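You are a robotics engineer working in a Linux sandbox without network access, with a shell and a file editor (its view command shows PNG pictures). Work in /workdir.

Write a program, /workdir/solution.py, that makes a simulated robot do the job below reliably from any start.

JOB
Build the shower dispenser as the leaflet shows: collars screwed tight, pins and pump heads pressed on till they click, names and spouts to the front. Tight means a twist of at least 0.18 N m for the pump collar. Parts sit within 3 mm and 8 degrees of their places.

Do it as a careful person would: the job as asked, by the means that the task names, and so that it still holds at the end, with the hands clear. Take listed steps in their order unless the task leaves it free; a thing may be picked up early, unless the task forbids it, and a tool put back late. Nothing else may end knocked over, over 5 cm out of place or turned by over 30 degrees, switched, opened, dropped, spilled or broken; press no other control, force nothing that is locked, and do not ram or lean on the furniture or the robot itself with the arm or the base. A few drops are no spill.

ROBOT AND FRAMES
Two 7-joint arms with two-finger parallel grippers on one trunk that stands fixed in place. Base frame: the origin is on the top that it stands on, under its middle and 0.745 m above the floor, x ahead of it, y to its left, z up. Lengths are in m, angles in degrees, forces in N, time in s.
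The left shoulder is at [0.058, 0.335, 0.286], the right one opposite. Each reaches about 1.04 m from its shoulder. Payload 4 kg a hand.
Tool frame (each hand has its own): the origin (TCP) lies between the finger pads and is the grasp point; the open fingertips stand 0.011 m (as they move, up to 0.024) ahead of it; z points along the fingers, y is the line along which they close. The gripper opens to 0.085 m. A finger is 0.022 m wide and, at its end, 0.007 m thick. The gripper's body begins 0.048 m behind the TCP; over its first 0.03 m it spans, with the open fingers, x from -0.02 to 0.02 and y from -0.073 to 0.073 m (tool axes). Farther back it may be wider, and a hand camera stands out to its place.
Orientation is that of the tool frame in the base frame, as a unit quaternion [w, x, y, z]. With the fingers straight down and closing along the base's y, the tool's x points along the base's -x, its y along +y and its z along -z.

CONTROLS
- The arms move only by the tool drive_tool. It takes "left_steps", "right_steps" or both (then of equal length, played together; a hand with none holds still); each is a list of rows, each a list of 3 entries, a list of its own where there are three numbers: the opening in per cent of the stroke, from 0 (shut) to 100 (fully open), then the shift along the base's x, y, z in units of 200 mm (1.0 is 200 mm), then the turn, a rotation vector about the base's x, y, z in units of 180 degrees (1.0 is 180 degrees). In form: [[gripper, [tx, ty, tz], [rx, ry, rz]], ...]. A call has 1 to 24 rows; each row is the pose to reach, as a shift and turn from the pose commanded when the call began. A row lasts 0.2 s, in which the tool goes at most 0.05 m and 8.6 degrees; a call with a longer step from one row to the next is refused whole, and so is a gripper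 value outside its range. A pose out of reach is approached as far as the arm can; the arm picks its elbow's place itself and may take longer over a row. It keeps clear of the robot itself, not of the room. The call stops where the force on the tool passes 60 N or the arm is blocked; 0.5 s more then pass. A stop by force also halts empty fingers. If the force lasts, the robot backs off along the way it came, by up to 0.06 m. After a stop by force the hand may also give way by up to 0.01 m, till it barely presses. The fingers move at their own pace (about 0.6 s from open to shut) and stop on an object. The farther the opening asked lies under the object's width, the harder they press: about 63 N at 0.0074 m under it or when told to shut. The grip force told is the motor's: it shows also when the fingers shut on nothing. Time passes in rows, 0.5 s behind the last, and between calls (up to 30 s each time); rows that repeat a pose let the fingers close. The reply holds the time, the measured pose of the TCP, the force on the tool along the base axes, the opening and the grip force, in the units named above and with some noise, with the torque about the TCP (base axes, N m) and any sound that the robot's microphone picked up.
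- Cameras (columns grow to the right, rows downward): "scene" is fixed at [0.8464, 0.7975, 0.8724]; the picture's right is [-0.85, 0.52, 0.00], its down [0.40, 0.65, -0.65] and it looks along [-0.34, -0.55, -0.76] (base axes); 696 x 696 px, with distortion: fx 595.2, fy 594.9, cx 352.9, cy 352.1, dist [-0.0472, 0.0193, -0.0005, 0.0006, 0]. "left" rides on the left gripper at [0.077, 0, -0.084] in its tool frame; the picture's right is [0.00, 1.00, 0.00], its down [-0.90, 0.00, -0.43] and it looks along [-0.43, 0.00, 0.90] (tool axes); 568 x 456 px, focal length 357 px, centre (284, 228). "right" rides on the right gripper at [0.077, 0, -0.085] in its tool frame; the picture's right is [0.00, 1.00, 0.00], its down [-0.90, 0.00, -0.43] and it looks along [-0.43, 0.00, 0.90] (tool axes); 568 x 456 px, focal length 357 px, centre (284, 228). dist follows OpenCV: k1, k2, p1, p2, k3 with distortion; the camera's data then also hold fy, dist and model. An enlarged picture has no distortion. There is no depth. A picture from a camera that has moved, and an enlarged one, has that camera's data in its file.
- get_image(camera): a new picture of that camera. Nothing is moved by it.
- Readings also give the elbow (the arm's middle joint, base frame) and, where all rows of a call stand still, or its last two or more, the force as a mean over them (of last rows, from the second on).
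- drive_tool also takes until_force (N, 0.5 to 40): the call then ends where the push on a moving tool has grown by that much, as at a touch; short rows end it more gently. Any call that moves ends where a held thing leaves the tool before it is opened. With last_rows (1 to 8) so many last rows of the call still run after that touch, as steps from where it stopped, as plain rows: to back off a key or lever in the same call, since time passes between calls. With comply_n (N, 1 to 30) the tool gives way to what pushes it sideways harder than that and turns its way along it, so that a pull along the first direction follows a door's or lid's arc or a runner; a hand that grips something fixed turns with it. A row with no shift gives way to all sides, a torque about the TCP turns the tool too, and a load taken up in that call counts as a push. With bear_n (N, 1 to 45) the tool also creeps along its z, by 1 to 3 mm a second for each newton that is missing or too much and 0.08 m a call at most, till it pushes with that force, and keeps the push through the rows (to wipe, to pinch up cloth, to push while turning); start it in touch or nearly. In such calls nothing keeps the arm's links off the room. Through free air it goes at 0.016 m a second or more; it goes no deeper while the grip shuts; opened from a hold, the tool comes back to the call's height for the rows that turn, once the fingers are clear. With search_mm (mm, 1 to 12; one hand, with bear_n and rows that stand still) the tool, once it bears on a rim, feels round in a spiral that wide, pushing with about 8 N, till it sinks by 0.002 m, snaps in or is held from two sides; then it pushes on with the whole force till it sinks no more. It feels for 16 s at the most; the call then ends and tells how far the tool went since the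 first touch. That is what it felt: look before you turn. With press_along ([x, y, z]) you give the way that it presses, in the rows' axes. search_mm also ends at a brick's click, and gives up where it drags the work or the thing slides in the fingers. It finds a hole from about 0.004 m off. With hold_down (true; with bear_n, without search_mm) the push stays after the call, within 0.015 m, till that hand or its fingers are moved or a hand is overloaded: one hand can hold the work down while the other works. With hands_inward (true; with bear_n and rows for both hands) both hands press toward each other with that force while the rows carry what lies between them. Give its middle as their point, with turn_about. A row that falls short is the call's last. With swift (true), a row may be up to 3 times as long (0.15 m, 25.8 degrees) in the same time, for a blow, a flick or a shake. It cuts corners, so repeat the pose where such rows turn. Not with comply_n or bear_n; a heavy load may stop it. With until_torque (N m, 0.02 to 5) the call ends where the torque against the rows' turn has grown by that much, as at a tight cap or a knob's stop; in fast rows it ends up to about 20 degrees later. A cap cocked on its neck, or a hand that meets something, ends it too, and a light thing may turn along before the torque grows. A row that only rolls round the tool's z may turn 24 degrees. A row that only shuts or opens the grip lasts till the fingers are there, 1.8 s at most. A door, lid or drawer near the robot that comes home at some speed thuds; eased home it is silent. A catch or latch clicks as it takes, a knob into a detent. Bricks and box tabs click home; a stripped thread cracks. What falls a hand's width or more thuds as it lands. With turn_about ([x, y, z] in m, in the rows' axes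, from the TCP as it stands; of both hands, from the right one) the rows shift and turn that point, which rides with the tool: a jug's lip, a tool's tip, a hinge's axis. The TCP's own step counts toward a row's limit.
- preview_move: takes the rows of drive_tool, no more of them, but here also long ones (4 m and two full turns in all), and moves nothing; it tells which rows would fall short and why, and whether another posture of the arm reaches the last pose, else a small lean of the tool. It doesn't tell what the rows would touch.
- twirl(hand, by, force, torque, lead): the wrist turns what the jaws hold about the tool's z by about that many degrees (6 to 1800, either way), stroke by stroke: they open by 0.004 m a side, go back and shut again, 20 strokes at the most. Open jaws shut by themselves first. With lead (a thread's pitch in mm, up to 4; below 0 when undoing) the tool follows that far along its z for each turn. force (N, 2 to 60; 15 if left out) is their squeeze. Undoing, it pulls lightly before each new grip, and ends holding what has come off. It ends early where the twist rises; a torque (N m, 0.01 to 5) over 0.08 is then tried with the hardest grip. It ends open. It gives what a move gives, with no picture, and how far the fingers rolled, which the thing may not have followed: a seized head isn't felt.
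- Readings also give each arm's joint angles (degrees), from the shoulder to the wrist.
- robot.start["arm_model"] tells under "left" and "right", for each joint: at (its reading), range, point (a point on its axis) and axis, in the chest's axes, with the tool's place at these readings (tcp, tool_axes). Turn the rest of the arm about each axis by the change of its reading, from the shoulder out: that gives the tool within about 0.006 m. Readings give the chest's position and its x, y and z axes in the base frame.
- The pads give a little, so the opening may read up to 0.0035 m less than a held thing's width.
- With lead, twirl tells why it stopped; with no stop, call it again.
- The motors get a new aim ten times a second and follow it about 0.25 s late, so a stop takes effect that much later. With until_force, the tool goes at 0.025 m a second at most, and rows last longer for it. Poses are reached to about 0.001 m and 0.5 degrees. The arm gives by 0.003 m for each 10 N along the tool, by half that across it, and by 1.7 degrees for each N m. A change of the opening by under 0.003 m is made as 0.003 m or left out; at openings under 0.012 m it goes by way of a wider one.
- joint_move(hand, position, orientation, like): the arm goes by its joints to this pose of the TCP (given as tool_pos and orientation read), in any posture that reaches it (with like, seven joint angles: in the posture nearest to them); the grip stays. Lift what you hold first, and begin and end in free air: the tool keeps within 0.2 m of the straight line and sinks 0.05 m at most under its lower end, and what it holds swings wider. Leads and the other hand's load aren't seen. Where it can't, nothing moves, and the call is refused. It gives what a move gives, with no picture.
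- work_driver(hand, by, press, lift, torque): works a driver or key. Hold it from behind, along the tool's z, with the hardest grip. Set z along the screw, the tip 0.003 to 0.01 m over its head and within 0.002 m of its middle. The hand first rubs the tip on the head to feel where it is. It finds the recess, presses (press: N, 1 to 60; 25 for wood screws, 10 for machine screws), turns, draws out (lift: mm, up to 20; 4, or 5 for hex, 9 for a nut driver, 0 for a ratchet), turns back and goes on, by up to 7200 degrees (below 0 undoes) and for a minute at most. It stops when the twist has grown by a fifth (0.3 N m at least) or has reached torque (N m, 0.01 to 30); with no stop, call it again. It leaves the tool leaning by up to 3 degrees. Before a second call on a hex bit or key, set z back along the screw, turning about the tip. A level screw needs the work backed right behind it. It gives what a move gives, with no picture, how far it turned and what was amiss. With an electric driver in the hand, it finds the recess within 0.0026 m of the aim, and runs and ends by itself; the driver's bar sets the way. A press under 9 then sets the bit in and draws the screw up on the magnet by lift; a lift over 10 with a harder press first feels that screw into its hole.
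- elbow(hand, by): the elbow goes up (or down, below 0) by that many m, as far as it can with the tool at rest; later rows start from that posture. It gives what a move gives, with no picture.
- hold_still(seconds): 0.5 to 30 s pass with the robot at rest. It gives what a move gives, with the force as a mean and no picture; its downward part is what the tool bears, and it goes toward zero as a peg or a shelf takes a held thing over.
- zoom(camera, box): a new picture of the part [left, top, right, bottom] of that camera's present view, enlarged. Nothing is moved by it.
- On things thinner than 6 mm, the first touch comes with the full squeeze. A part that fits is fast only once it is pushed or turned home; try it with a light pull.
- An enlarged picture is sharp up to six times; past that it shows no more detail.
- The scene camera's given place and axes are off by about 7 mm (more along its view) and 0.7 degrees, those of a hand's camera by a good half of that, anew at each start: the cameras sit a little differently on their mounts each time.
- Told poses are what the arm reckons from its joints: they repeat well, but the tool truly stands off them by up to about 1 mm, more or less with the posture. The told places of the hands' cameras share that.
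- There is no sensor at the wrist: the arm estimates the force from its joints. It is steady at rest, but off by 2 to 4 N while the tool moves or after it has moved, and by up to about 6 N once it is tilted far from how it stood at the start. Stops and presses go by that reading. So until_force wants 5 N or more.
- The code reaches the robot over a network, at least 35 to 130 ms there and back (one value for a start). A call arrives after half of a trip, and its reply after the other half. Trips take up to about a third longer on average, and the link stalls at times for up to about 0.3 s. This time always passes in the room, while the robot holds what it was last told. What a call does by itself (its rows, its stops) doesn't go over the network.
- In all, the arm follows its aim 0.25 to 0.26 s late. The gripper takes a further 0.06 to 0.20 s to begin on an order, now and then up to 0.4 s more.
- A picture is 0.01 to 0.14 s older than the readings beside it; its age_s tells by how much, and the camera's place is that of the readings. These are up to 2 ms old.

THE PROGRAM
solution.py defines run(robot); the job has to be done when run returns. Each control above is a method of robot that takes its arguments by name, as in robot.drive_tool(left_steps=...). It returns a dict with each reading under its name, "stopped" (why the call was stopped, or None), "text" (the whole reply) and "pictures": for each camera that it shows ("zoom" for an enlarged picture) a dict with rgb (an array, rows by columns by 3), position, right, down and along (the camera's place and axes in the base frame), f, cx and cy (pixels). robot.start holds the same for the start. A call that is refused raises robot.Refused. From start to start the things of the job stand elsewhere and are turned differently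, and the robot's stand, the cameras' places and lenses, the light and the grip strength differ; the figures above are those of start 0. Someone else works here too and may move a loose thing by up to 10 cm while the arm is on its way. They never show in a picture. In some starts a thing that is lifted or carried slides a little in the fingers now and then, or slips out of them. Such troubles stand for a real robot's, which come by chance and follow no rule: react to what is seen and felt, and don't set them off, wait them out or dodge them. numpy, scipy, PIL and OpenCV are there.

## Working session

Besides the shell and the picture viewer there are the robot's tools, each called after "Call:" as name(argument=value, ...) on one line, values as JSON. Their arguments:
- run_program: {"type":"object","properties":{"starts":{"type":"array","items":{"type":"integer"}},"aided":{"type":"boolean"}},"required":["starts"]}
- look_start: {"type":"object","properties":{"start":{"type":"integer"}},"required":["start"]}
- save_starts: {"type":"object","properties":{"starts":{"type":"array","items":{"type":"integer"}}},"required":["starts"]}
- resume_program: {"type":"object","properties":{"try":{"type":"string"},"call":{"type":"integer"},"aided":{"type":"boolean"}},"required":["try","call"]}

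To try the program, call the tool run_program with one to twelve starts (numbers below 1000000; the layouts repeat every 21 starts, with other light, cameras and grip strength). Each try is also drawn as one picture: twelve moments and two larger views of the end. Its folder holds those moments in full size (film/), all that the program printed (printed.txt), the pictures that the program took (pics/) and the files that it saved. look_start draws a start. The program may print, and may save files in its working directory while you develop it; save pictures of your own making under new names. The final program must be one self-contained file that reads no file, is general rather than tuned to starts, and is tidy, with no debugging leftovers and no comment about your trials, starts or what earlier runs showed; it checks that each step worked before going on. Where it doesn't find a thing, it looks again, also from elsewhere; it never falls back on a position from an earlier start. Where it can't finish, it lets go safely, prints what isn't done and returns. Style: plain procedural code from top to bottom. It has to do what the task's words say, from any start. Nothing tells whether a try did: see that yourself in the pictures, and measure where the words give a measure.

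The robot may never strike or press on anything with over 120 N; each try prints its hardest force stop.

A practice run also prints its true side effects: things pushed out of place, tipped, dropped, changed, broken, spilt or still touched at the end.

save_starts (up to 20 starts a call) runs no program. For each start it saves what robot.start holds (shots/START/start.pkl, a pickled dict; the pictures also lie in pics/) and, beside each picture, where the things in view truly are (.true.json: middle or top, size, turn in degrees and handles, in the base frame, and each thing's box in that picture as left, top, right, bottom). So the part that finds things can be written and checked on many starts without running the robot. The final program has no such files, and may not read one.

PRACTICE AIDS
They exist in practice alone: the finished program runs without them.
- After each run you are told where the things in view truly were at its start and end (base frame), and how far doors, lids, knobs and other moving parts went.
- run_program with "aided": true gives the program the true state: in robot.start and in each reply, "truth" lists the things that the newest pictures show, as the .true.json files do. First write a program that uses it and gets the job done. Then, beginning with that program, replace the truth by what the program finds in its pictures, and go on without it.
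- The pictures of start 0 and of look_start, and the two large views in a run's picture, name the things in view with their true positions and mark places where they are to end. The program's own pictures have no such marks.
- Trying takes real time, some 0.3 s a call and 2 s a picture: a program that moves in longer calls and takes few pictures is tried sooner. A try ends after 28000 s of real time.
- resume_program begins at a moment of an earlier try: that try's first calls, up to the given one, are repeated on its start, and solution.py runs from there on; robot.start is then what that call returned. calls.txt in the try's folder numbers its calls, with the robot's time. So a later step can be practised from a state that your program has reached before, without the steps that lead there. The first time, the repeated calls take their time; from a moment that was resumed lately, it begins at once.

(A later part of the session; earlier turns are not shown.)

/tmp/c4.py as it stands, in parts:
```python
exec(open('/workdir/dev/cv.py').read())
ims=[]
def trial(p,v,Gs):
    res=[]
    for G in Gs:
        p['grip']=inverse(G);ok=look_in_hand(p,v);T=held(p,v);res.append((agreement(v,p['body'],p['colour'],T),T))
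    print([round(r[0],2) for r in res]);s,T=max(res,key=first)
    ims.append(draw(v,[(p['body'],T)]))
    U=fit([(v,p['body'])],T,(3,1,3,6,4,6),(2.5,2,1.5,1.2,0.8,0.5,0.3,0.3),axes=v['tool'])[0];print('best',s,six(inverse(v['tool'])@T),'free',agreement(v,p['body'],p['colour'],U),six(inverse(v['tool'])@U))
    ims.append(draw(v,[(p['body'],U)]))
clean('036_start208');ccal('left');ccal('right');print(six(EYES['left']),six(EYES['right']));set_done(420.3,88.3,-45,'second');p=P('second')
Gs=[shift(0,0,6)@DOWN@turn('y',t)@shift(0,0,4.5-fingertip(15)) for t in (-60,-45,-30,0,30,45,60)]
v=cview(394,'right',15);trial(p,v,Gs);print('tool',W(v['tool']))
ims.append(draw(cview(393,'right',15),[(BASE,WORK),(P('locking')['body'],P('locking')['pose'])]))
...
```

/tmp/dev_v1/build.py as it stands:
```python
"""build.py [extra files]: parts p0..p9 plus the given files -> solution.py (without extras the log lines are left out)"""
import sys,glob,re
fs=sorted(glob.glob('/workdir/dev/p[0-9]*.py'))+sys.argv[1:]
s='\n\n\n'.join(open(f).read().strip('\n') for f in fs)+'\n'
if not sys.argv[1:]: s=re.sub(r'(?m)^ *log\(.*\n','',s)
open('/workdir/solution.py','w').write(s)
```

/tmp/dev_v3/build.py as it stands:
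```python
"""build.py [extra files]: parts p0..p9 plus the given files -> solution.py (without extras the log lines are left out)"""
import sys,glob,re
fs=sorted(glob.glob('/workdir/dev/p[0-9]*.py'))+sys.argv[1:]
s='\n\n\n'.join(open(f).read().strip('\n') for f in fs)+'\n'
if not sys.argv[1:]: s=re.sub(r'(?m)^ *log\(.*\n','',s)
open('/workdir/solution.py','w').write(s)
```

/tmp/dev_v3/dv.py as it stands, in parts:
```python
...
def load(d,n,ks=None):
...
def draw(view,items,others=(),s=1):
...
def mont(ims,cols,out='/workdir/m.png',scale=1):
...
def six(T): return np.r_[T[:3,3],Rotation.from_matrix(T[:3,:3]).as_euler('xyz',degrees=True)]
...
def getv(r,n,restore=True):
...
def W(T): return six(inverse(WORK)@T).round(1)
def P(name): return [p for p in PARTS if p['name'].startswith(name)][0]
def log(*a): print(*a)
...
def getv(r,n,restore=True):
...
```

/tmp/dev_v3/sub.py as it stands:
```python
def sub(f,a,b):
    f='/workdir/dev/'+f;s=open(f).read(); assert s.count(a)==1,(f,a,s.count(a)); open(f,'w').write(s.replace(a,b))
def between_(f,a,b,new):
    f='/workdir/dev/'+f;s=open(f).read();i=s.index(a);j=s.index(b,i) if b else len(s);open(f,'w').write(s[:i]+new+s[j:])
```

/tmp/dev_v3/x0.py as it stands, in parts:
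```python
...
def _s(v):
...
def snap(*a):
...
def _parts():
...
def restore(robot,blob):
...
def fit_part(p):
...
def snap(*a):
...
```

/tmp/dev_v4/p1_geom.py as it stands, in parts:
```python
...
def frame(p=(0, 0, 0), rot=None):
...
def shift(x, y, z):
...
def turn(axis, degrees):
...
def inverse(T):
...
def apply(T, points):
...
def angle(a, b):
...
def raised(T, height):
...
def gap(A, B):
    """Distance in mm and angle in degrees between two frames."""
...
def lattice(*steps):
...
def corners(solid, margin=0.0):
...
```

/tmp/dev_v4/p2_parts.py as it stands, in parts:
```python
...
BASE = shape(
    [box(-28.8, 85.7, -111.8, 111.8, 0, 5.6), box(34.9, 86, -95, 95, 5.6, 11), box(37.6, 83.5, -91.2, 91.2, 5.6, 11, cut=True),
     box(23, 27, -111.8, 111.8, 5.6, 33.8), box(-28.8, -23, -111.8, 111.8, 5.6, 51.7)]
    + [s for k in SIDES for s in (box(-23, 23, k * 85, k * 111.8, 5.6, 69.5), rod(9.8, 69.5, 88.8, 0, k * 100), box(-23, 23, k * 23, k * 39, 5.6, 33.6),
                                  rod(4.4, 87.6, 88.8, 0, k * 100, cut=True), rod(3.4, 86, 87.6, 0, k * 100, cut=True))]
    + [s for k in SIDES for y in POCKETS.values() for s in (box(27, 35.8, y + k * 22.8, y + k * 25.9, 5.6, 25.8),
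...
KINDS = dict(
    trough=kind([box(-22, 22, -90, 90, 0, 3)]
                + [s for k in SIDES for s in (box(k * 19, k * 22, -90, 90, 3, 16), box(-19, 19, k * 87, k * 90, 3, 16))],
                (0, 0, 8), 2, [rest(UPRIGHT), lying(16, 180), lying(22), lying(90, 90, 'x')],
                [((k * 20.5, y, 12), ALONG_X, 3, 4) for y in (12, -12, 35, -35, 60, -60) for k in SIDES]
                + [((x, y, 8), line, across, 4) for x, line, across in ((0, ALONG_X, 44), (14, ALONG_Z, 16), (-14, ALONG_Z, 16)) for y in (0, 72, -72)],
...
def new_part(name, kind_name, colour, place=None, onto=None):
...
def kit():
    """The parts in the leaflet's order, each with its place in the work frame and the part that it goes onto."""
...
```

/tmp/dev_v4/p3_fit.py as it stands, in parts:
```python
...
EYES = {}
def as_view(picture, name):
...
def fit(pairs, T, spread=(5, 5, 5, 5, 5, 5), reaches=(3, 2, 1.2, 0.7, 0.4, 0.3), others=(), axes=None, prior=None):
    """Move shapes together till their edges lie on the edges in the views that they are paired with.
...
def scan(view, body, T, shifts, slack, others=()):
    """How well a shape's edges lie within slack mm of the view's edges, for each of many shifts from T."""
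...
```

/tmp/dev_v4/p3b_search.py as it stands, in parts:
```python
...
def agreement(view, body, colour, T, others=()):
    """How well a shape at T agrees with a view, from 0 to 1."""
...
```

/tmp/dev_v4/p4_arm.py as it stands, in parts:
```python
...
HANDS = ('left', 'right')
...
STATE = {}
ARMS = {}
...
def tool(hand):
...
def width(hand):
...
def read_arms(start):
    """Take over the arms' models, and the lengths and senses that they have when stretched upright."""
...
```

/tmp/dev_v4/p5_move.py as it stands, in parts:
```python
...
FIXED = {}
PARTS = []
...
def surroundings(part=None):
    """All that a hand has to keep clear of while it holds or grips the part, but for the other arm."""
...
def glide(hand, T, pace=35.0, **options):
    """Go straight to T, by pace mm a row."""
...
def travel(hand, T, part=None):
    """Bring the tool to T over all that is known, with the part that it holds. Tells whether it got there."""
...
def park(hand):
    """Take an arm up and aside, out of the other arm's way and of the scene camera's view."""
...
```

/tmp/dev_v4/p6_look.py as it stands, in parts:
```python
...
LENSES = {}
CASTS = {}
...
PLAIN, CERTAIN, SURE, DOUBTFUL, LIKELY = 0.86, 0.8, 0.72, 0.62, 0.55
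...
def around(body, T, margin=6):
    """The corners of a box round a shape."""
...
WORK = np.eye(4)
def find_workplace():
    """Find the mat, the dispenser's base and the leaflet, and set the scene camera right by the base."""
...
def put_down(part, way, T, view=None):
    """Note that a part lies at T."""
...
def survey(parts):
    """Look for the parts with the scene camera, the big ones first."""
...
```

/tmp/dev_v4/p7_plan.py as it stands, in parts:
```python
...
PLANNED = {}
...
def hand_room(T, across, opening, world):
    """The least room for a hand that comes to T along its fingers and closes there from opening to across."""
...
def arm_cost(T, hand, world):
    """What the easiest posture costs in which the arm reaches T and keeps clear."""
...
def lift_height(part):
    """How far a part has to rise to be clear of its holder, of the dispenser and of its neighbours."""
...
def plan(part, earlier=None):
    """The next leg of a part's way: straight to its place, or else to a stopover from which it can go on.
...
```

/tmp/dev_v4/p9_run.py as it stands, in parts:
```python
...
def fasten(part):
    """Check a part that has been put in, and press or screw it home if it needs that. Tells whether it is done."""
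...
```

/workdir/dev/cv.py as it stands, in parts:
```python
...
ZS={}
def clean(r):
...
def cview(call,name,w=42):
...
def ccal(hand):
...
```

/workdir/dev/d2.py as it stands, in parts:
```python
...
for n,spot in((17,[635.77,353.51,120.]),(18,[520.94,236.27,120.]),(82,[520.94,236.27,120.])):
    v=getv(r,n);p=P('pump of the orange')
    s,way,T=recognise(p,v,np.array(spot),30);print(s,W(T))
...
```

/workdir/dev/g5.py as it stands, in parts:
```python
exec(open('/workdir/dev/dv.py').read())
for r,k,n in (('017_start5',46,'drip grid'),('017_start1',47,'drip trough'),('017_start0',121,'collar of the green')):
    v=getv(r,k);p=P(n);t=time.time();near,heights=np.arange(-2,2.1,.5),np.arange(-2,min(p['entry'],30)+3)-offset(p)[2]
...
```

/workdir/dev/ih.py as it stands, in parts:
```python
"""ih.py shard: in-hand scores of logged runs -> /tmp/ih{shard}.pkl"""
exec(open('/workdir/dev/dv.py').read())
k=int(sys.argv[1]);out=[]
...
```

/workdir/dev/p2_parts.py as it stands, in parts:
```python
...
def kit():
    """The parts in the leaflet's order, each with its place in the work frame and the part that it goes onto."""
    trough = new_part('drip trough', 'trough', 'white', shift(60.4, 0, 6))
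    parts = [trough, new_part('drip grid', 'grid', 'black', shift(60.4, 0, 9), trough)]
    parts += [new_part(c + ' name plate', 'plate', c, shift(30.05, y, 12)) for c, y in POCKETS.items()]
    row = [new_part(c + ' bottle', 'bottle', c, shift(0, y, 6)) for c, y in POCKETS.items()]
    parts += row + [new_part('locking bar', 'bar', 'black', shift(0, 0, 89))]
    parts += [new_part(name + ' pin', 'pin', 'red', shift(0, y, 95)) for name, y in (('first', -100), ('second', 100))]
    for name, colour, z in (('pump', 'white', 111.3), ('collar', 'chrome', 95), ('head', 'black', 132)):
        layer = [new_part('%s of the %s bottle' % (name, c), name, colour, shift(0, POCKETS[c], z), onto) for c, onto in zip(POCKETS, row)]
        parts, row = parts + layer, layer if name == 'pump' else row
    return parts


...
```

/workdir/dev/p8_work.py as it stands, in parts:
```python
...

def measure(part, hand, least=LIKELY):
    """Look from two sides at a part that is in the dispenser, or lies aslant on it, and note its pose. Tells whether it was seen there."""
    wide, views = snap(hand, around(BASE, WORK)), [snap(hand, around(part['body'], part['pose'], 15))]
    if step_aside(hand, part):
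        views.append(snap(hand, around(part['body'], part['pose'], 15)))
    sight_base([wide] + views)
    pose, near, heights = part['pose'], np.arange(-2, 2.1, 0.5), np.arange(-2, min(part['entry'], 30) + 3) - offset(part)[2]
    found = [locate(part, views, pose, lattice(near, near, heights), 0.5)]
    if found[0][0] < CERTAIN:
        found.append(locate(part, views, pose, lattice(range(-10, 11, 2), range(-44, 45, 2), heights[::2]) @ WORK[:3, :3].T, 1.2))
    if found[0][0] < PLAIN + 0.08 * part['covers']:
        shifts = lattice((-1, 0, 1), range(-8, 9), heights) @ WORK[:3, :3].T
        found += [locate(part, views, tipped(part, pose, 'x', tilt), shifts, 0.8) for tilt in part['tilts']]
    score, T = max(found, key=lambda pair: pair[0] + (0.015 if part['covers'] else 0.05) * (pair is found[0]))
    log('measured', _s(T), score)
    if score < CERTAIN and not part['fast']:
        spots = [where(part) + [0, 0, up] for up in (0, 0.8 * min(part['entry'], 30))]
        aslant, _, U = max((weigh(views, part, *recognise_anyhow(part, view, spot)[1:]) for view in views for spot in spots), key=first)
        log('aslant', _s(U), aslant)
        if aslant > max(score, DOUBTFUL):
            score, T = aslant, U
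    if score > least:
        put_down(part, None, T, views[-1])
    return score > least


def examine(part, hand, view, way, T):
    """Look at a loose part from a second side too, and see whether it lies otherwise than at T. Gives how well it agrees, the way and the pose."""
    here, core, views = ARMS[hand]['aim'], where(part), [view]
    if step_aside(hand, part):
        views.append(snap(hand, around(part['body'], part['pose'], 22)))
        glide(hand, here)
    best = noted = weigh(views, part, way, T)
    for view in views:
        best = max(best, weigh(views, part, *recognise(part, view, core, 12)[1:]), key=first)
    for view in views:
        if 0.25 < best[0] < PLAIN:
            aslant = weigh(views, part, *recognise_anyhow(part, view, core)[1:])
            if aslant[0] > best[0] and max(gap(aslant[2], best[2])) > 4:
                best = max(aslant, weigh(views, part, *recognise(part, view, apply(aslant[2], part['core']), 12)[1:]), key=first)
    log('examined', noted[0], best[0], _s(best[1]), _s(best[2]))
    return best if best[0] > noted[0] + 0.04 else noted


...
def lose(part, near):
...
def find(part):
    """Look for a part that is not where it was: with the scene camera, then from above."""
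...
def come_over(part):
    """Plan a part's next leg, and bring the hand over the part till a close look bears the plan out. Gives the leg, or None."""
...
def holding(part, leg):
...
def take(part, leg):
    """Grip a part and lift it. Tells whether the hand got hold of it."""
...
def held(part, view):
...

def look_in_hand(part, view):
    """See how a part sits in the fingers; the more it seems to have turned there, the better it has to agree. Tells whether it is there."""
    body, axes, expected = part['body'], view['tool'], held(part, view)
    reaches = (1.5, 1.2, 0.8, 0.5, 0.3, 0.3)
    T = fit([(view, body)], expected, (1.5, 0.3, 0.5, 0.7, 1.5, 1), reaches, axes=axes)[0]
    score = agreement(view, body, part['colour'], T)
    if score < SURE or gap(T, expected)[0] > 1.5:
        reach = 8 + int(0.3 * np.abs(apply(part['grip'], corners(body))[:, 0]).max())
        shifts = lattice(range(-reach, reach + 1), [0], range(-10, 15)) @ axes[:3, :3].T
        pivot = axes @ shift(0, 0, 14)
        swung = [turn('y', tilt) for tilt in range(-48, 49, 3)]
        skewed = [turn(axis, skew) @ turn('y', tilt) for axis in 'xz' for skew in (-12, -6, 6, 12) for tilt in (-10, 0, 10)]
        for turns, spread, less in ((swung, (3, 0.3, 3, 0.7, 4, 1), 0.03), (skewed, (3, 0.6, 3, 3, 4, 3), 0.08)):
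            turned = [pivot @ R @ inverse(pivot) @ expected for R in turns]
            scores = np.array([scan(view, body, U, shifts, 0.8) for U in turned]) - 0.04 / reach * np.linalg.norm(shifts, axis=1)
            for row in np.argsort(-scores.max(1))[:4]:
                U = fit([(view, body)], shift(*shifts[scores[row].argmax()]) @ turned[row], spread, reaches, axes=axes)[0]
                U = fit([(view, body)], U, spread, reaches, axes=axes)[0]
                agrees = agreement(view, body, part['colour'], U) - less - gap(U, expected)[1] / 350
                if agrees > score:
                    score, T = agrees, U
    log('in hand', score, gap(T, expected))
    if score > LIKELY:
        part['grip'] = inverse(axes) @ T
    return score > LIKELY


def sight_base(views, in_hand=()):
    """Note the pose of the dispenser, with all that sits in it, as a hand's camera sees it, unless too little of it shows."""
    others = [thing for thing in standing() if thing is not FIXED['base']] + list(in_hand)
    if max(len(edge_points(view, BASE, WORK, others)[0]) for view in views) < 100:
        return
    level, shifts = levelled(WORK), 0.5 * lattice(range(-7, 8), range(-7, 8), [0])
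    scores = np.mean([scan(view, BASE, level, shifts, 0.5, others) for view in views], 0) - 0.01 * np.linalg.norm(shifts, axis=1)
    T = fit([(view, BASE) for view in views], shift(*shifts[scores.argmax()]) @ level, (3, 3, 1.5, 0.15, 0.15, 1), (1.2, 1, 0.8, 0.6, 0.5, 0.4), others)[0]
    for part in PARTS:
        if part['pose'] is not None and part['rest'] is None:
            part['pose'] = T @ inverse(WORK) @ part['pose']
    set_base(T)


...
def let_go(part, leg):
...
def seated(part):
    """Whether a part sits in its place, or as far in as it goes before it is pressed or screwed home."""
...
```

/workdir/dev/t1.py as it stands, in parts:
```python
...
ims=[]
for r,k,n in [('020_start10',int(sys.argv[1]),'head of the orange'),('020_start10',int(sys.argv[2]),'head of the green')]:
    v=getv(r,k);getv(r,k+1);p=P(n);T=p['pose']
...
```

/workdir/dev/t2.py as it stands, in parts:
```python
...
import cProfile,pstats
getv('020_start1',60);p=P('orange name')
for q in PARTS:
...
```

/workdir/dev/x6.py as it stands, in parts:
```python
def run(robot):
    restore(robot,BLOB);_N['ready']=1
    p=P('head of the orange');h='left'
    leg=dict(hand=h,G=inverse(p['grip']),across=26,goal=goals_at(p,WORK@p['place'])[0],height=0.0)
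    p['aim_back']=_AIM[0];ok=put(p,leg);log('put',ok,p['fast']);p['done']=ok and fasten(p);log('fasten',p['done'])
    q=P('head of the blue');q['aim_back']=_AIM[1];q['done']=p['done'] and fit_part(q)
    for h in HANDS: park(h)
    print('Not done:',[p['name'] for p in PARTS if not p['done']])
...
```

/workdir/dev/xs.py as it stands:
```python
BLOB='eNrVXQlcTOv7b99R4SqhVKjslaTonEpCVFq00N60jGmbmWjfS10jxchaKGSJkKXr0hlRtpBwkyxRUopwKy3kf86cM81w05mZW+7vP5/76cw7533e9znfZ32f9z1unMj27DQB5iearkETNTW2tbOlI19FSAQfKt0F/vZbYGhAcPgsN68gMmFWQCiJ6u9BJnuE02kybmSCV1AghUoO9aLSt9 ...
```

```bash
cd /workdir; cat > /tmp/c5.py <<'E'
exec(open('/workdir/dev/dv.py').read())
new=look_in_hand;s=open('/tmp/dev_v4/p8_work.py').read();exec(s[s.index('def look_in_hand'):s.index('def sight_base')]);old=look_in_hand
ims=[]
for r,n,name in [('022_start4',141,'second'),('030_start100',71,'green name'),('030_start74',130,'second'),('032_start80',153,'green name'),('030_start61',201,'second'),('032_start83',168,'pump of the blue')]:
    for f in (old,new):
        v=getv(r,n);p=P(name);f(p,v);ims.append(draw(v,[(p['body'],held(p,v))]));print(r,n,six(p['grip']))
mont(ims,4,scale=.8)
E
python /tmp/c5.py
```

```text
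022_start4 141 [   2.33    0.05   25.72 -179.95  -36.61    0.03]
in hand 0.9562840607880352 (0.8732332798094584, 0.287586473461737)
022_start4 141 [   1.08    0.02   24.63 -179.85  -44.86    0.12]
030_start100 71 [   0.25   -0.     44.97 -179.98   18.95   -0.18]
in hand 0.9009466559134318 (2.1827448424363536, 1.1375575942811116)
030_start100 71 [   1.88   -0.08   42.77 -179.76   28.99   -0.36]
030_start74 130 [-11.94   0.09  28.03   0.07 -66.59   0.08]
in hand 0.706582667888563 (1.1080768061543493, 6.098288689081956)
030_start74 130 [-11.8    0.6   18.26 -97.95 -83.93  98.52]
032_start80 153 [-26.47   0.01  27.62 141.12  -0.02  90.04]
in hand 0.7423484507248891 (16.22059985307627, 6.396154545408324)
032_start80 153 [-15.3   -3.17  49.24 178.72  -6.23  90.71]
030_start61 201 [  -4.53    0.03   29.62 -179.94  -30.01 -179.97]
in hand 0.7775618329048509 (1.3624559882961644, 4.800405292479696)
030_start61 201 [  -5.25    0.68   30.7  -174.66  -29.14  176.52]
032_start83 168 [ -0.52   0.04  26.91 180.     0.48  -0.01]
in hand 0.8344230652298518 (4.914411913583995, 1.5356345426907998)
032_start83 168 [  -3.8    -0.07   31.14 -179.96    1.54    0.  ]
```

View /workdir/m.png

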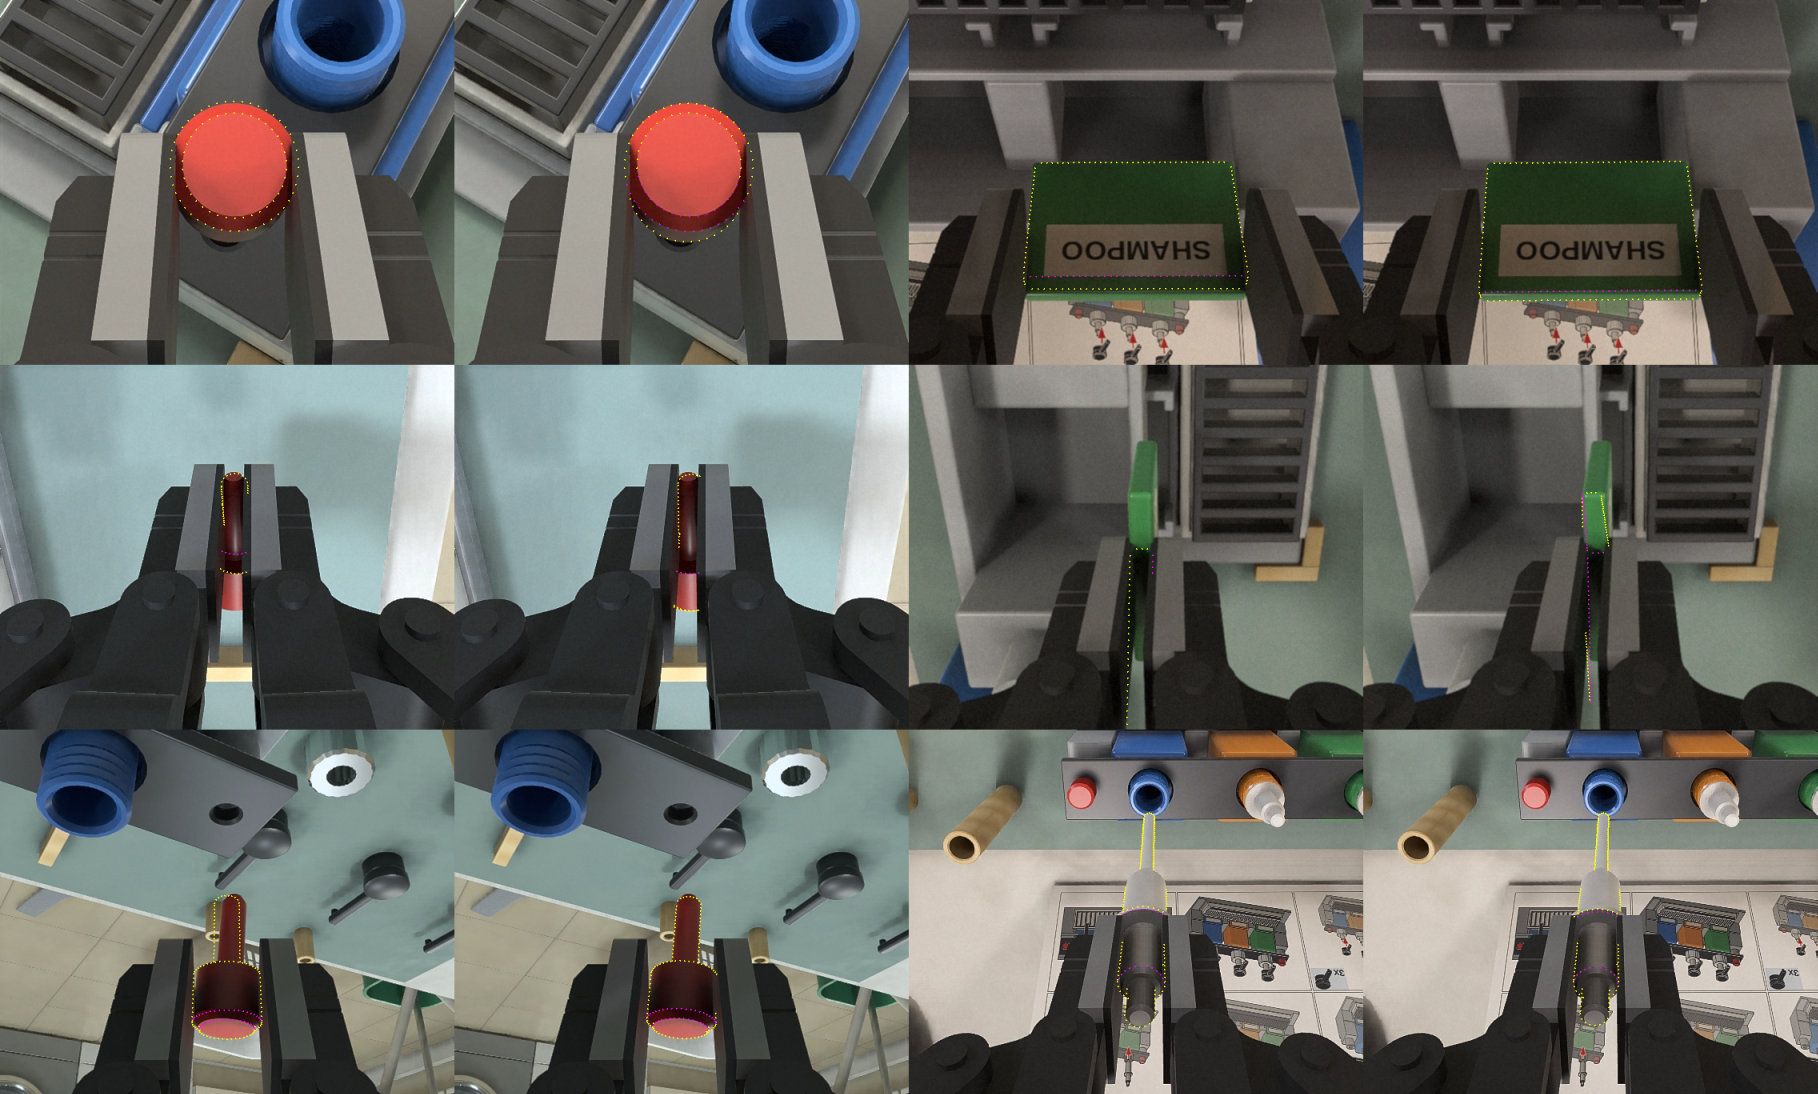

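```bash
cd /workdir; cat > /tmp/e12.py <<'E'
exec(open('/workdir/dev/sub.py').read())
between_('p8_work.py','def look_in_hand','def sight_base','''def look_in_hand(part, view):
    """See how a part sits in the fingers; the more it seems to have turned there, the better it has to agree. Tells whether it is there."""
    body, axes, expected = part['body'], view['tool'], held(part, view)
    reaches = (1.5, 1.2, 0.8, 0.5, 0.3, 0.3)
    T = fit([(view, body)], expected, (1.5, 0.3, 0.5, 0.7, 1.5, 1), reaches, axes=axes)[0]
    score = agreement(view, body, part['colour'], T)
    if score < SURE or gap(T, expected)[0] > 1.5:
        reach = 8 + int(0.3 * np.abs(apply(part['grip'], corners(body))[:, 0]).max())
        shifts = lattice(range(-reach, reach + 1), [0], range(-10, 15)) @ axes[:3, :3].T
        pivot = axes @ shift(0, 0, 14)
        ways = [([turn('y', tilt) for tilt in range(-48, 49, 3)], (3, 0.3, 3, 0.7, 4, 1), 0.03)]
        if width(view['name']) > 10:  # a thin part cannot sit skewed between the pads
            ways.append(([turn(axis, skew) @ turn('y', tilt) for axis in 'xz' for skew in (-12, -8, -4, 4, 8, 12) for tilt in (-10, 0, 10)],
                         (3, 0.8, 3, 4, 4, 4), 0.08))
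        for turns, spread, less in ways:
            turned = [pivot @ R @ inverse(pivot) @ expected for R in turns]
            scores = np.array([scan(view, body, U, shifts, 0.8) for U in turned]) - 0.04 / reach * np.linalg.norm(shifts, axis=1)
            for row in np.argsort(-scores.max(1))[:4]:
                U = fit([(view, body)], shift(*shifts[scores[row].argmax()]) @ turned[row], spread, reaches, axes=axes)[0]
                agrees = agreement(view, body, part['colour'], U) - less - gap(U, expected)[1] / 350
                if agrees > score:
                    score, T = agrees, U
    log('in hand', score, gap(T, expected))
    if score > LIKELY:
        part['grip'] = inverse(axes) @ T
    return score > LIKELY


''')
E
python /tmp/e12.py; sed -i 's/^ims=\[\]/ims=[];width=lambda h:15/' /tmp/c4.py; python /tmp/c4.py | cut -c1-200
cat > /tmp/cmp.py <<'E'
import pickle,numpy as np
np.set_printoptions(precision=2,suppress=True,linewidth=170)
L=lambda s:pickle.load(open('/tmp/ih0%s.pkl'%s,'rb'))+pickle.load(open('/tmp/ih1%s.pkl'%s,'rb'))
n=0
for a,b in zip(L('_old'),L('')):
    if not b[2] or np.abs(a[6]-b[6]).max()>.6: n+=1;print(a[3:6],'%.2f'%a[1],a[6],'-> %.2f'%b[1],b[2],b[6])
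print(n,len(L('')))
E
(timeout 400 python dev/ih.py 0 & timeout 400 python dev/ih.py 1; wait); python /tmp/cmp.py
```

```text
[-3.52 -3.19  2.44  0.37 -0.15  0.05] [ 0.6   4.17 -1.8  -0.09  0.02  0.26]
in hand 0.5239667389380929 (15.639063771737193, 13.013105206655212)
in hand 0.6185322276072749 (19.538435890163754, 14.314251979898973)
in hand 0.7906126381627943 (12.362989807880593, 9.972451300097074)
in hand 0.626080169181373 (9.408768078693997, 31.17680617431886)
in hand 0.7150969827233327 (8.135270957791613, 1.0718341143288639)
in hand 0.7252174451321995 (6.822793330992224, 3.165554063256619)
in hand 0.6726830290180341 (5.819390830159763, 17.870159230770177)
[0.31, 0.74, 0.9, 0.75, 0.75, 0.76, 0.75]
best 0.8991053561630733 [  -7.82    0.91   30.63 -172.21  -22.87  176.6 ] free 0.887805175825717 [  -7.14    0.92   29.86 -171.99  -23.36  176.24]
tool [   2.    82.3  169.4 -179.9   29.9  -90.3]
('022_start4', 141, 'second pin') 1.00 [-3.1  0.1  1.   0.   8.4  0.1] -> 0.99 True [-1.3  0.1 -0.3  0.1  2.   0.1]
('030_start100', 71, 'green name plate') 0.96 [  6.   -0.    4.7   0.  -11.   -0.2] -> 0.93 True [ 0.1  0.1  2.7  0.1 -0.8 -0.3]
('030_start74', 130, 'second pin') 0.72 [-8.4  0.1  5.7  0.  23.4  0.2] -> 0.67 True [-0.4  0.   0.  -0.  -0.3  0. ]
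('032_start76', 278, 'collar of the orange bottle') 0.91 [ 0.9 -0.1 -3.9 -0.1 -1.4 -0. ] -> 0.91 True [ 0.8 -0.1 -4.1 -0.  -0.2 -0. ]
('032_start80', 153, 'green name plate') 0.77 [  1.6   0.   -7.    0.  -38.9   0. ] -> 0.68 True [ 0.   0.2  0.   0.  -0.   0.2]
('022_start19', 140, 'drip trough') 1.00 [ 14.   -0.4   4.8  -0.2 -35.4  -0.3] -> 1.00 True [ 13.4  -0.4   4.8  -0.3 -34.8  -0.2]
('030_start61', 201, 'second pin') 0.71 [ 0.9  0.   0.1 -0.1  0.   0.1] -> 0.88 True [ 0.1 -1.5  1.9 -4.2 -0.8  0. ]
('030_start67', 147, 'second pin') 0.90 [-2.2  0.   3.7 -0.   4.8  0. ] -> 0.89 True [-0.8  0.   3.1 -0.   2.   0. ]
8 683
```

```bash
cd /workdir; cat > /tmp/c6.py <<'E'
exec(open('/workdir/dev/dv.py').read())
cases=[('030_start71','collar of the orange',251),('032_start87','collar of the green',161),('030_start61','collar of the orange',252),('030_start61','collar of the blue',267),('030_start100','collar of the orange',196),('030_start69','head of the green',222),('032_start80','green name',182),('032_start80','green name',207),('027_start62','orange name',62),('027_start66','second',221),('030_start67','second',150),('032_start81','pump of the orange',179),('027_start100','head of the blue',223),('027_start100','head of the blue',220),('027_start61','head of the blue',326),('032_start84','green bottle',261),('032_start77','locking',173),('032_start84','drip grid',229)]
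CERTAIN0=CERTAIN
src=open('/workdir/dev/p8_work.py').read();src=src[src.index('def measure'):src.index('def examine')].replace("if score < CERTAIN and not part['fast']:","if 1:");exec(src)
for r,name,k in cases[int(sys.argv[1])::2]:
    vs=[getv(r,k+i,i==0) for i in (2,1,0)][::-1];it=iter(vs);snap=lambda *a:next(it);step_aside=lambda *a:True;p=P(name);print(r,name,k)
    t=time.time();measure(p,'left');print('   %.0f s'%(time.time()-t),flush=True)
E
(timeout 500 python /tmp/c6.py 0 > /tmp/o0 2>&1 & timeout 500 python /tmp/c6.py 1 > /tmp/o1 2>&1; wait); cat /tmp/o0 /tmp/o1 | paste - - - - | cut -c1-220
```

```text
030_start71 collar of the orange 251	measured [  1.   -0.6 100.8   0.8   0.4   0.6] 0.7708653903267474	aslant [   7.4    2.7   94.6 -116.2   78.9  134.5] 0.5421588004972524	   32 s
030_start61 collar of the orange 252	measured [  0.7  -0.4 101.8   0.3  -0.4   0.3] 0.8074459066601177	aslant [   2.6    0.6  109.7   -4.    -2.7 -116.8] 0.48774472808294594	   29 s
030_start100 collar of the orange 196	measured [ 0.1  0.3 96.8  0.3  0.9 -0.4] 0.8121230757751366	aslant [  0.9   0.4  97.7   0.3  -0.6 -63.3] 0.5577377611669836	   22 s
032_start80 green name 182	measured [  30.2  -64.    44.3 -172.4    4.8    0.5] 0.7069384375698429	aslant [ 29.8 -61.9  12.5   0.2   0.8  -0.1] 0.7323973590874713	   26 s
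027_start62 orange name 62	measured [29.8  0.6 12.4  0.4  0.   0.2] 0.8141197491003705	aslant [  29.8    0.6   12.4   -0.3   -0.  -179.8] 0.6148037906233816	   22 s
030_start67 second 150	measured [ -2.3 104.1 103.6  -4.4  -4.9  -0. ] 0.8656297771542739	aslant [  -0.8   97.8  105.6 -178.5   70.    89.8] 0.4424303646537527	   12 s
027_start100 head of the blue 223	measured [  3.4  62.7 128.8  -0.5   1.3  -0.3] 0.412933854245688	aslant [  0.7  62.3 139.1  12.3  48.   17. ] 0.8501341617112466	   42 s
027_start61 head of the blue 326	measured [  6.   66.9 130.1   1.    1.3   3.2] 0.7552443331841899	aslant [ -1.3  61.5 138.7 -26.1  46.3  -4.8] 0.8040390879265791	   43 s
032_start77 locking 173	measured [ 0.3 -0.7 89.2  0.6  3.3 -0. ] 0.8692347189045032	aslant [   0.5    2.8   94.1 -179.4   -3.6 -180. ] 0.8606516856161115	   37 s
032_start87 collar of the green 161	measured [ -0.1 -61.9  95.    0.9  -0.2   0.4] 0.8029533547537574	aslant [ -0.3 -62.   94.6  -0.6  -0.4 117.7] 0.5793722587416853	   23 s
030_start61 collar of the blue 267	measured [-0.5 61.8 95.6  0.2  1.5 -0.3] 0.8097052418892708	aslant [  0.8  60.9  94.5  -1.1   3.  129.2] 0.560726882942683	   18 s
030_start69 head of the green 222	measured [ -0.4 -62.5 133.5   0.2  -0.6  -1.3] 0.8033544391547045	aslant [ -1.  -62.6 133.1  -1.3   2.3  -4.4] 0.8399185568659491	   32 s
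032_start80 green name 207	measured [ 30.1 -63.1  13.8  -0.6   0.6  -0.5] 0.8196191835659813	aslant [ 24.7 -59.1  10.1  -3.9  -9.6 178.9] 0.5347124644507593	   27 s
027_start66 second 221	measured [ -1.1 102.8  97.6  -1.2  -0.3  -0. ] 0.8356724832150662	aslant [  -1.4  103.4   97.6    1.    -0.4 -134.1] 0.6606072247503288	   10 s
032_start81 pump of the orange 179	measured [  0.7   0.7 112.3  -0.1   0.8  -0. ] 0.8628090923077107	aslant [   0.8    0.8  112.1    1.8    0.7 -105. ] 0.3519428711440554	   16 s
027_start100 head of the blue 220	measured [ 10.   62.8 138.    0.6  -1.4  -0.7] 0.5026965390182431	aslant [  0.4  62.3 138.1  12.1  49.3  17. ] 0.7168961830532712	   48 s
032_start84 green bottle 261	measured [  0.  -61.1   6.    0.4  -0.3   0. ] 0.8689401410417819	aslant [ -0.8 -61.4   5.5   0.1   0.2   1.7] 0.820523213380699	   30 s
032_start84 drip grid 229	measured [59.4 -0.7  8.1 -0.  -1.8 -0.1] 0.9347440097463452	aslant [62.9 -4.4  0.8  7.  -5.4 -1.1] 0.2810504402167769	   43 s
```

```bash
cd /workdir; python - <<'E'
exec(open('/workdir/dev/sub.py').read())
sub('p8_work.py',"        if aslant > max(score, DOUBTFUL):\n","        if aslant > max(score, DOUBTFUL) and (score < DOUBTFUL or angle(T[:3, 2], U[:3, 2]) > 10):\n")
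E
cat > /tmp/c7.py <<'E'
exec(open('/workdir/dev/dv.py').read())
def U(x,y,z,a,b,c): return WORK@frame((x,y,z),Rotation.from_euler('xyz',[a,b,c],degrees=True).as_matrix())
for r,k,name,pose in [('027_start100',223,'head of the blue',(0.7,62.3,139.1,12.3,48,17)),('027_start61',326,'head of the blue',(-1.3,61.5,138.7,-26.1,46.3,-4.8)),
   ('032_start87',161,'collar of the green',(-1,-66.5,130,-44,0,0)),('030_start71',251,'collar of the orange',(-1,-4.5,130,-44,0,0)),('030_start67',150,'second',(1.4,96.3,101.8,3.6,80.8,91.3)),('030_start67',150,'second',(-5.1,92.5,103,174.6,88.7,-125.8))]:
    getv(r,k);p=P(name);p['failed']=[];put_down(p,None,U(*pose));t=time.time();l=plan(p)
    print(name,'lift',lift_height(p),l and (l['hand'],'%.1f'%l['cost'],l['opening'],W(p['pose']@l['G']),W(l['goal']['pose']@l['G']),bool(l['goal']['way'])),'%.0f s'%(time.time()-t))
E
python /tmp/c7.py
cat > dev/mkres2.py <<'E'
"""mkres2.py RUN START x y yaw upto call: state for a resume of a clean run, from its first pictures"""
exec(open('/workdir/dev/cv.py').read())
import base64,zlib
r,n=sys.argv[1:3];clean(r);start=pickle.load(open('/workdir/shots/%s/start.pkl'%n,'rb'));STATE.update(reply=start,busy='left');read_arms(start)
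LENSES.update({name:as_view(p,name) for name,p in start['pictures'].items()});PARTS[:]=kit();ccal('left');ccal('right')
it=iter(sorted(ZS)[6:]);snap=lambda name,*a:cview(next(it),name,85);look_from=lambda *a:sys.argv[3]
print(find_workplace(),six(WORK),six(EYES['scene']))
for p in PARTS:
    if p['name'].startswith(sys.argv[4]): break
    p.update(pose=WORK@p['place'],done=True)
s=dict(call=int(sys.argv[5]),CASTS=CASTS,EYES=EYES,FIXED=FIXED,WORK=WORK,ARMS=ARMS,busy='left',LENSES={n:dict(l,rgb=l['rgb'].shape,soft=None) for n,l in LENSES.items()},parts=[dict({k:x for k,x in p.items() if k not in KINDS[p['kind']] and k not in('rest','onto')},rest=None) for p in PARTS])
open('/workdir/dev/xs.py','w').write('BLOB=%r\n'%base64.b64encode(zlib.compress(pickle.dumps(s),9)).decode())
E
python dev/mkres2.py 036_start208 208 left second 369;python dev/mkres2.py 036_start208 208 right second 369; sed -n '335,376p' runs/036_start208/calls.txt | paste - - - - - -
```

```text
head of the blue lift 25 ('right', '7.4', 42.0, array([  14.6,   60.9,  161.9, -171.4,   18.5,   10.6]), array([ -8.3,  62. , 157.4, 180. , -30. ,  -0. ]), False) 1 s
head of the blue lift 25 ('right', '8.0', 42.0, array([   8.7,   65.4,  162. , -174.3,    6.4,   34.4]), array([-10.2,  56.1, 154.8, 180. , -45. ,  30. ]), False) 1 s
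collar of the green lift 35 ('left', '5.6', 45.0, array([  -1. ,  -50.9,  152.3, -180. ,   29. ,   90. ]), array([ -4.2, -62. , 121.9, 180. , -15. ,  -0. ]), False) 1 s
collar of the orange lift 35 ('left', '5.6', 45.0, array([ -1. ,  11.1, 152.3, 180. , -29. , -89.9]), array([  2.1,  -3.7, 121.9, 180. ,  15. , -60. ]), False) 1 s
second lift 25 ('left', '9.4', 31.0, array([   2. ,  111.1,  121.3, -180. ,  -20.8,  -92.4]), array([  -8.5,  114.6,  112.8, -180. ,   60. ,  120. ]), False) 3 s
second lift 25 ('left', '12.0', 31.0, array([   4.1,  108.2,  119.5, -180. ,  -31.3, -120.4]), array([  -8.5,  114.6,  112.8, -180. ,   60. ,  120. ]), False) 3 s
True [421.03  86.94  12.     0.     0.   -44.95] [ -0.78  -2.61 -12.37   0.06   0.06  -0.41]
True [413.39  93.95  12.     0.     0.   -45.27] [ -4.36 -12.2   -9.94   0.06   0.14  -0.1 ]
335 407.9 s joint_move	336 408.8 s drive_tool	337 409.8 s hold_still	338 409.9 s zoom	339 410.0 s zoom	340 414.7 s drive_tool
341 415.7 s hold_still	342 415.8 s zoom	343 417.8 s drive_tool	344 418.9 s drive_tool	345 420.1 s drive_tool	346 421.0 s drive_tool
347 421.8 s drive_tool	348 425.7 s joint_move	349 426.8 s hold_still	350 426.8 s zoom	351 426.9 s zoom	352 428.7 s drive_tool
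353 430.5 s drive_tool	354 431.2 s drive_tool	355 432.0 s drive_tool	356 432.7 s drive_tool	357 433.4 s drive_tool	358 434.2 s drive_tool
359 434.9 s drive_tool	360 436.3 s drive_tool	361 437.4 s drive_tool	362 438.4 s drive_tool	363 439.4 s hold_still	364 439.4 s zoom
365 439.5 s zoom	366 440.5 s drive_tool	367 441.5 s hold_still	368 441.6 s zoom	369 444.4 s drive_tool	370 447.0 s joint_move
371 449.7 s joint_move	372 453.1 s joint_move	373 456.8 s joint_move	374 457.9 s drive_tool	375 458.9 s hold_still	376 459.0 s zoom
```

```bash
cd /workdir; python dev/mkres2.py 036_start208 208 left second 367; cat > dev/x8.py <<'E'
def resume(robot):
    restore(robot,BLOB)
    for h in HANDS: ARMS[h].update(aim=tool(h),opening=width(h))
    survey(PARTS)
    for p in PARTS:
        if p['pose'] is None: find(p)
    tubes=[dict(new_part('empty tube','tube','wood'),done=True) for _ in range(2)];PARTS.extend(tubes);survey(tubes);_parts();_N['ready']=1
def misplace(p,pose,up):
    U=WORK@frame(pose[:3],Rotation.from_euler('xyz',pose[3:],degrees=True).as_matrix())
    for _ in range(4):
        leg=come_over(p);h=leg['hand']
        if take(p,leg) and holding(p,leg) and look_in_hand(p,snap(h,around(p['body'],tool(h)@p['grip'],15))): break
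        if holding(p,leg): let_go(p,leg)
        lose(p,tool(h)[:3,3])
    Ts=[U@turn('z',y)@inverse(p['grip']) for y in (range(0,360,15) if not p['turns'] else [0])];PLANNED.clear();w=surroundings(p)
    T=min(Ts,key=lambda T:angle(T[:3,2],[0,0,-1])/20+arm_cost(T,h,w)+50*(hand_room(raised(T,up),leg['across'],leg['across']+5,w)<.3))
    log('misplace',_s(T));travel(h,raised(T,45),p);glide(h,raised(T,up),4,until_force=6);let_go(p,leg);put_down(p,None,WORK@p['place'])
    log('FASTEN',fasten(p),_s(p['pose']))
E
cat > dev/x9.py <<'E'
def run(robot):
    resume(robot)
    p=P('second');p['done']=fit_part(p);print(p['name'],p['done'])
E
python dev/build.py dev/x0.py dev/xs.py dev/x8.py dev/x9.py
```

```text
True [421.03  86.94  12.     0.     0.   -44.95] [ -0.78  -2.61 -12.37   0.06   0.06  -0.41]
```

Call:
resume_program(try="036_start208", call=367, aided=true)

```text
start 208: the program ran to its end; ended at 593 s after 103 calls; force stops 0; side effects: none; picture: runs/038_start208/film.png
truly, at the start (base frame, m): refill bottle middle [0.221, -0.055, 0.064], turned -30.0 degrees; name plate middle [0.301, -0.272, 0.027], turned 45.0 degrees; dosing pump middle [0.52, 0.237, 0.078], turned 45.0 degrees; refill bottle middle [0.127, -0.112, 0.064], turned 134.0 degrees; name plate middle [0.417, -0.156, 0.027], turned 45.0 degrees; dosing pump middle [0.578, 0.295, 0.078], turned 45.0 degrees; refill bottle middle [0.272, -0.011, 0.064], turned 45.0 degrees; name plate middle [0.359, -0.214, 0.027], turned 45.0 degrees; dosing pump middle [0.636, 0.353, 0.078], turned 45.0 degrees; locking bar middle [0.53, -0.021, 0.025], turned 45.0 degrees; drip trough middle [0.26, -0.119, 0.02], turned 45.0 degrees; drip grid middle [0.313, -0.171, 0.023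], turned 45.0 degrees; pump collar middle [0.566, 0.191, 0.022], turned 45.0 degrees; pump head middle [0.621, 0.135, 0.021], turned 45.0 degrees; pump collar middle [0.616, 0.26, 0.022], turned 57.0 degrees; pump head middle [0.679, 0.193, 0.021], turned 45.0 degrees
truly, at the end (base frame, m): refill bottle middle [0.376, 0.045, 0.07], turned -45.0 degrees; name plate middle [0.398, 0.023, 0.039], turned 44.0 degrees; dosing pump middle [0.52, 0.237, 0.078], turned 45.0 degrees; refill bottle middle [0.42, 0.089, 0.07], turned 135.0 degrees; name plate middle [0.442, 0.068, 0.039], turned 45.0 degrees; dosing pump middle [0.578, 0.295, 0.078], turned 45.0 degrees; refill bottle middle [0.465, 0.132, 0.07], turned 45.0 degrees; name plate middle [0.486, 0.11, 0.039], turned 45.0 degrees; dosing pump middle [0.636, 0.353, 0.078], turned 45.0 degrees; locking bar middle [0.42, 0.089, 0.104], turned 45.0 degrees; drip trough middle [0.463, 0.045, 0.026], turned 45.0 degrees; drip grid middle [0.462, 0.045, 0.032], turned 45.0 degrees; pump collar middle [0.566, 0.191, 0.022], turned 45.0 degrees; pump head middle [0.621, 0.135, 0.021], turned 45.0 degrees; pump collar middle [0.616, 0.26, 0.022], turned 57.0 degrees; pump head middle [0.679, 0.193, 0.021], turned 45.0 degrees
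second pin True
```

```bash
cd /workdir; sed -n '/=====/,$p' runs/038_start208/log.txt | grep -v "snap \|travel\|recognise " | cut -c1-210; python dev/pm.py 038_start208 425 999 5 0.6
```

```text
 396  447.8  ===== second pin
 396  447.8  plan second pin ('right', '14.3', 31.0, 'W[210.2 183.9  27.3 180.  -59.5 139.5]', 'W[ 19.6 100.  117.9 180.   30.   -0. ]', '4.0', False) cpu1.2
 402  516.4   inspected 0.9166966721797782 way1 W[ 191.7  198.9    7.5  -96.    89.8 -136.6]
 402  516.4  inspect second pin right -> True cpu0.1
 403  516.4  plan second pin ('right', '13.3', 31.0, 'W[209.1 184.   27.1 180.  -60.  139.3]', 'W[   0.    80.4  117.9 -180.    30.   -90. ]', '4.2', False) cpu0.4
 406  520.5   last look 0.9641692319848639 1.0 (0.2930805163847708, 0.044107309790208854)
 410  526.3  take second pin leg -> True cpu0.1
 420  543.6    in hand 0.7998802660688 (2.1789999660409087, 4.760792899540942)
 420  543.6   look_in_hand second pin right -> True cpu1.0
 420  543.6   base [0. 0. 0. 0. 0. 0.]
 420  543.6   choose_goal second pin leg True -> True cpu0.0
 422  548.1   ## drive_tool {'stopped': 'stopped in row 6 (right hand): the force on the tool changed by as much as was asked; the commanded pose now l'} [-1.0, 1.3, -1.2] 0.0148 37.0
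 432  555.5   push_home right 14 -> False cpu0.0
 432  555.5   short 4.912749524850227
 435  558.9  put second pin leg -> True cpu1.5
 441  562.1  base [-1.6 -0.1 -0.1 -0.   0.  -0.4]
 441  562.1  measured W[  0.  100.1 100.8   0.3   0.    0.2] 0.9565441145793755
 453  577.4    base [ 0.8  0.3  0.9 -0.  -0.2  0.1]
 453  577.4    measured W[  0.3 100.  100.6   0.4  -0.3   0.6] 0.9985232462572474
 454  579.8   come_upright second pin 107.50 0 -> (right,W[  0.2  99.9 131.3 179.9   0.2 -30.1]) cpu1.0
 456  583.4   ## drive_tool {'stopped': 'stopped in row 5 (right hand): the force on the tool changed by as much as was asked; the commanded pose now l'} [0.1, 0.1, -0.8] 0.0 49.5
 461  587.1    ## drive_tool {'heard': 'snap'} [-3.2, -4.1, 16.5] 0.0 51.7
 462  587.9   push_home right 52 -> True cpu0.0
 464  589.7  press second pin -> None cpu1.1
 470  593.1  base [ 0.1  0.  -0.  -0.   0.1  0.1]
 470  593.1  measured W[ -0.1 100.3  94.5   0.2  -0.1   0.3] 0.9979039751416272
 470  593.1  done second pin W[ -0.1 100.3  94.5   0.2  -0.1  -0. ]
40 152 9
```

View /workdir/m.png

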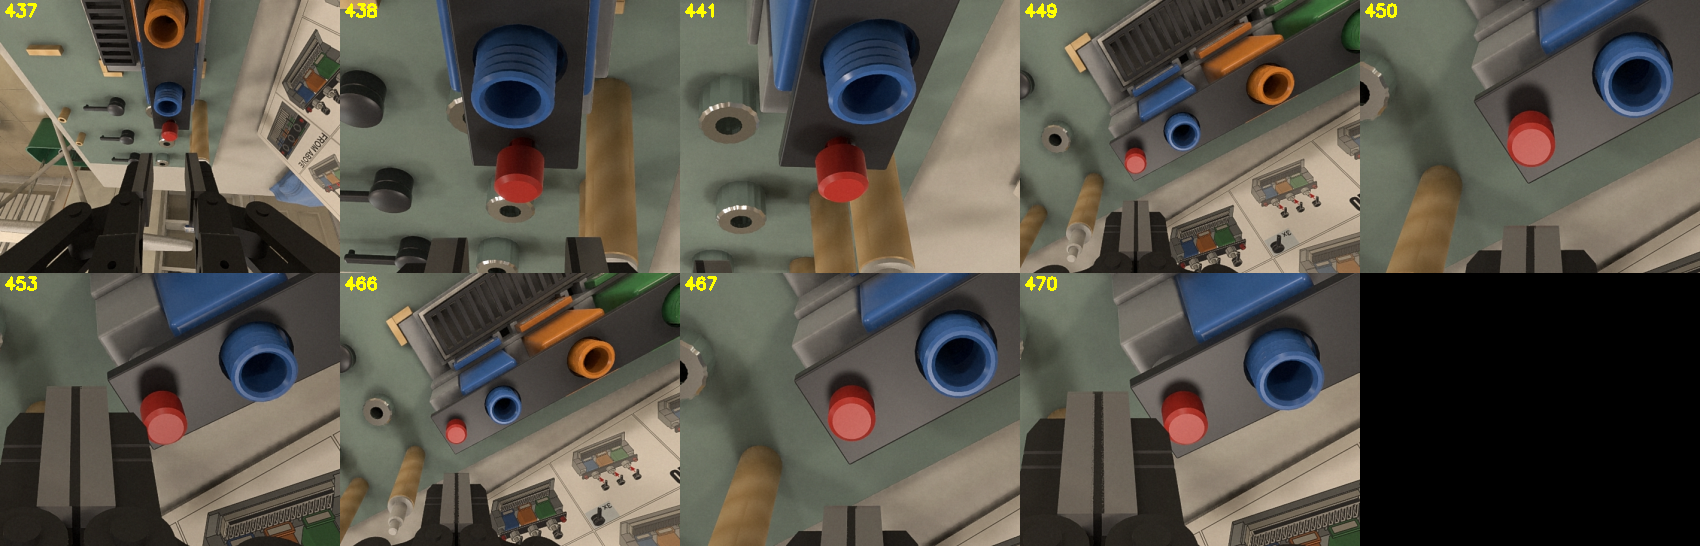

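```bash
cd /workdir; cat > dev/x9.py <<'E'
def run(robot):
    resume(robot)
    for p in PARTS:
        if p['kind'] in('pump','collar','head') and 'green' not in p['name']: p['done']=True
    for name,pose,up in (('second',(1.4,96.3,101.8,3.6,80.8,91.3),1),('pump of the green',None,0),('collar of the green',(-1,-66.5,130,-44,0,0),1),('head of the green',(0.7,-61.7,139.1,12.3,48,17),1)):
        p=P(name);STATE['give_up']=_tm.process_time()+900
        if pose: log('===== misplace',name);misplace(p,pose,up)
        p['done']=seated(p) and p['fast'] or fit_part(p);print(p['name'],p['done'])
        if not p['done']: break
    for h in HANDS: park(h)
    snap('scene',around(BASE,WORK,30))
E
python dev/build.py dev/x0.py dev/xs.py dev/x8.py dev/x9.py
```

```text
(no output)
```

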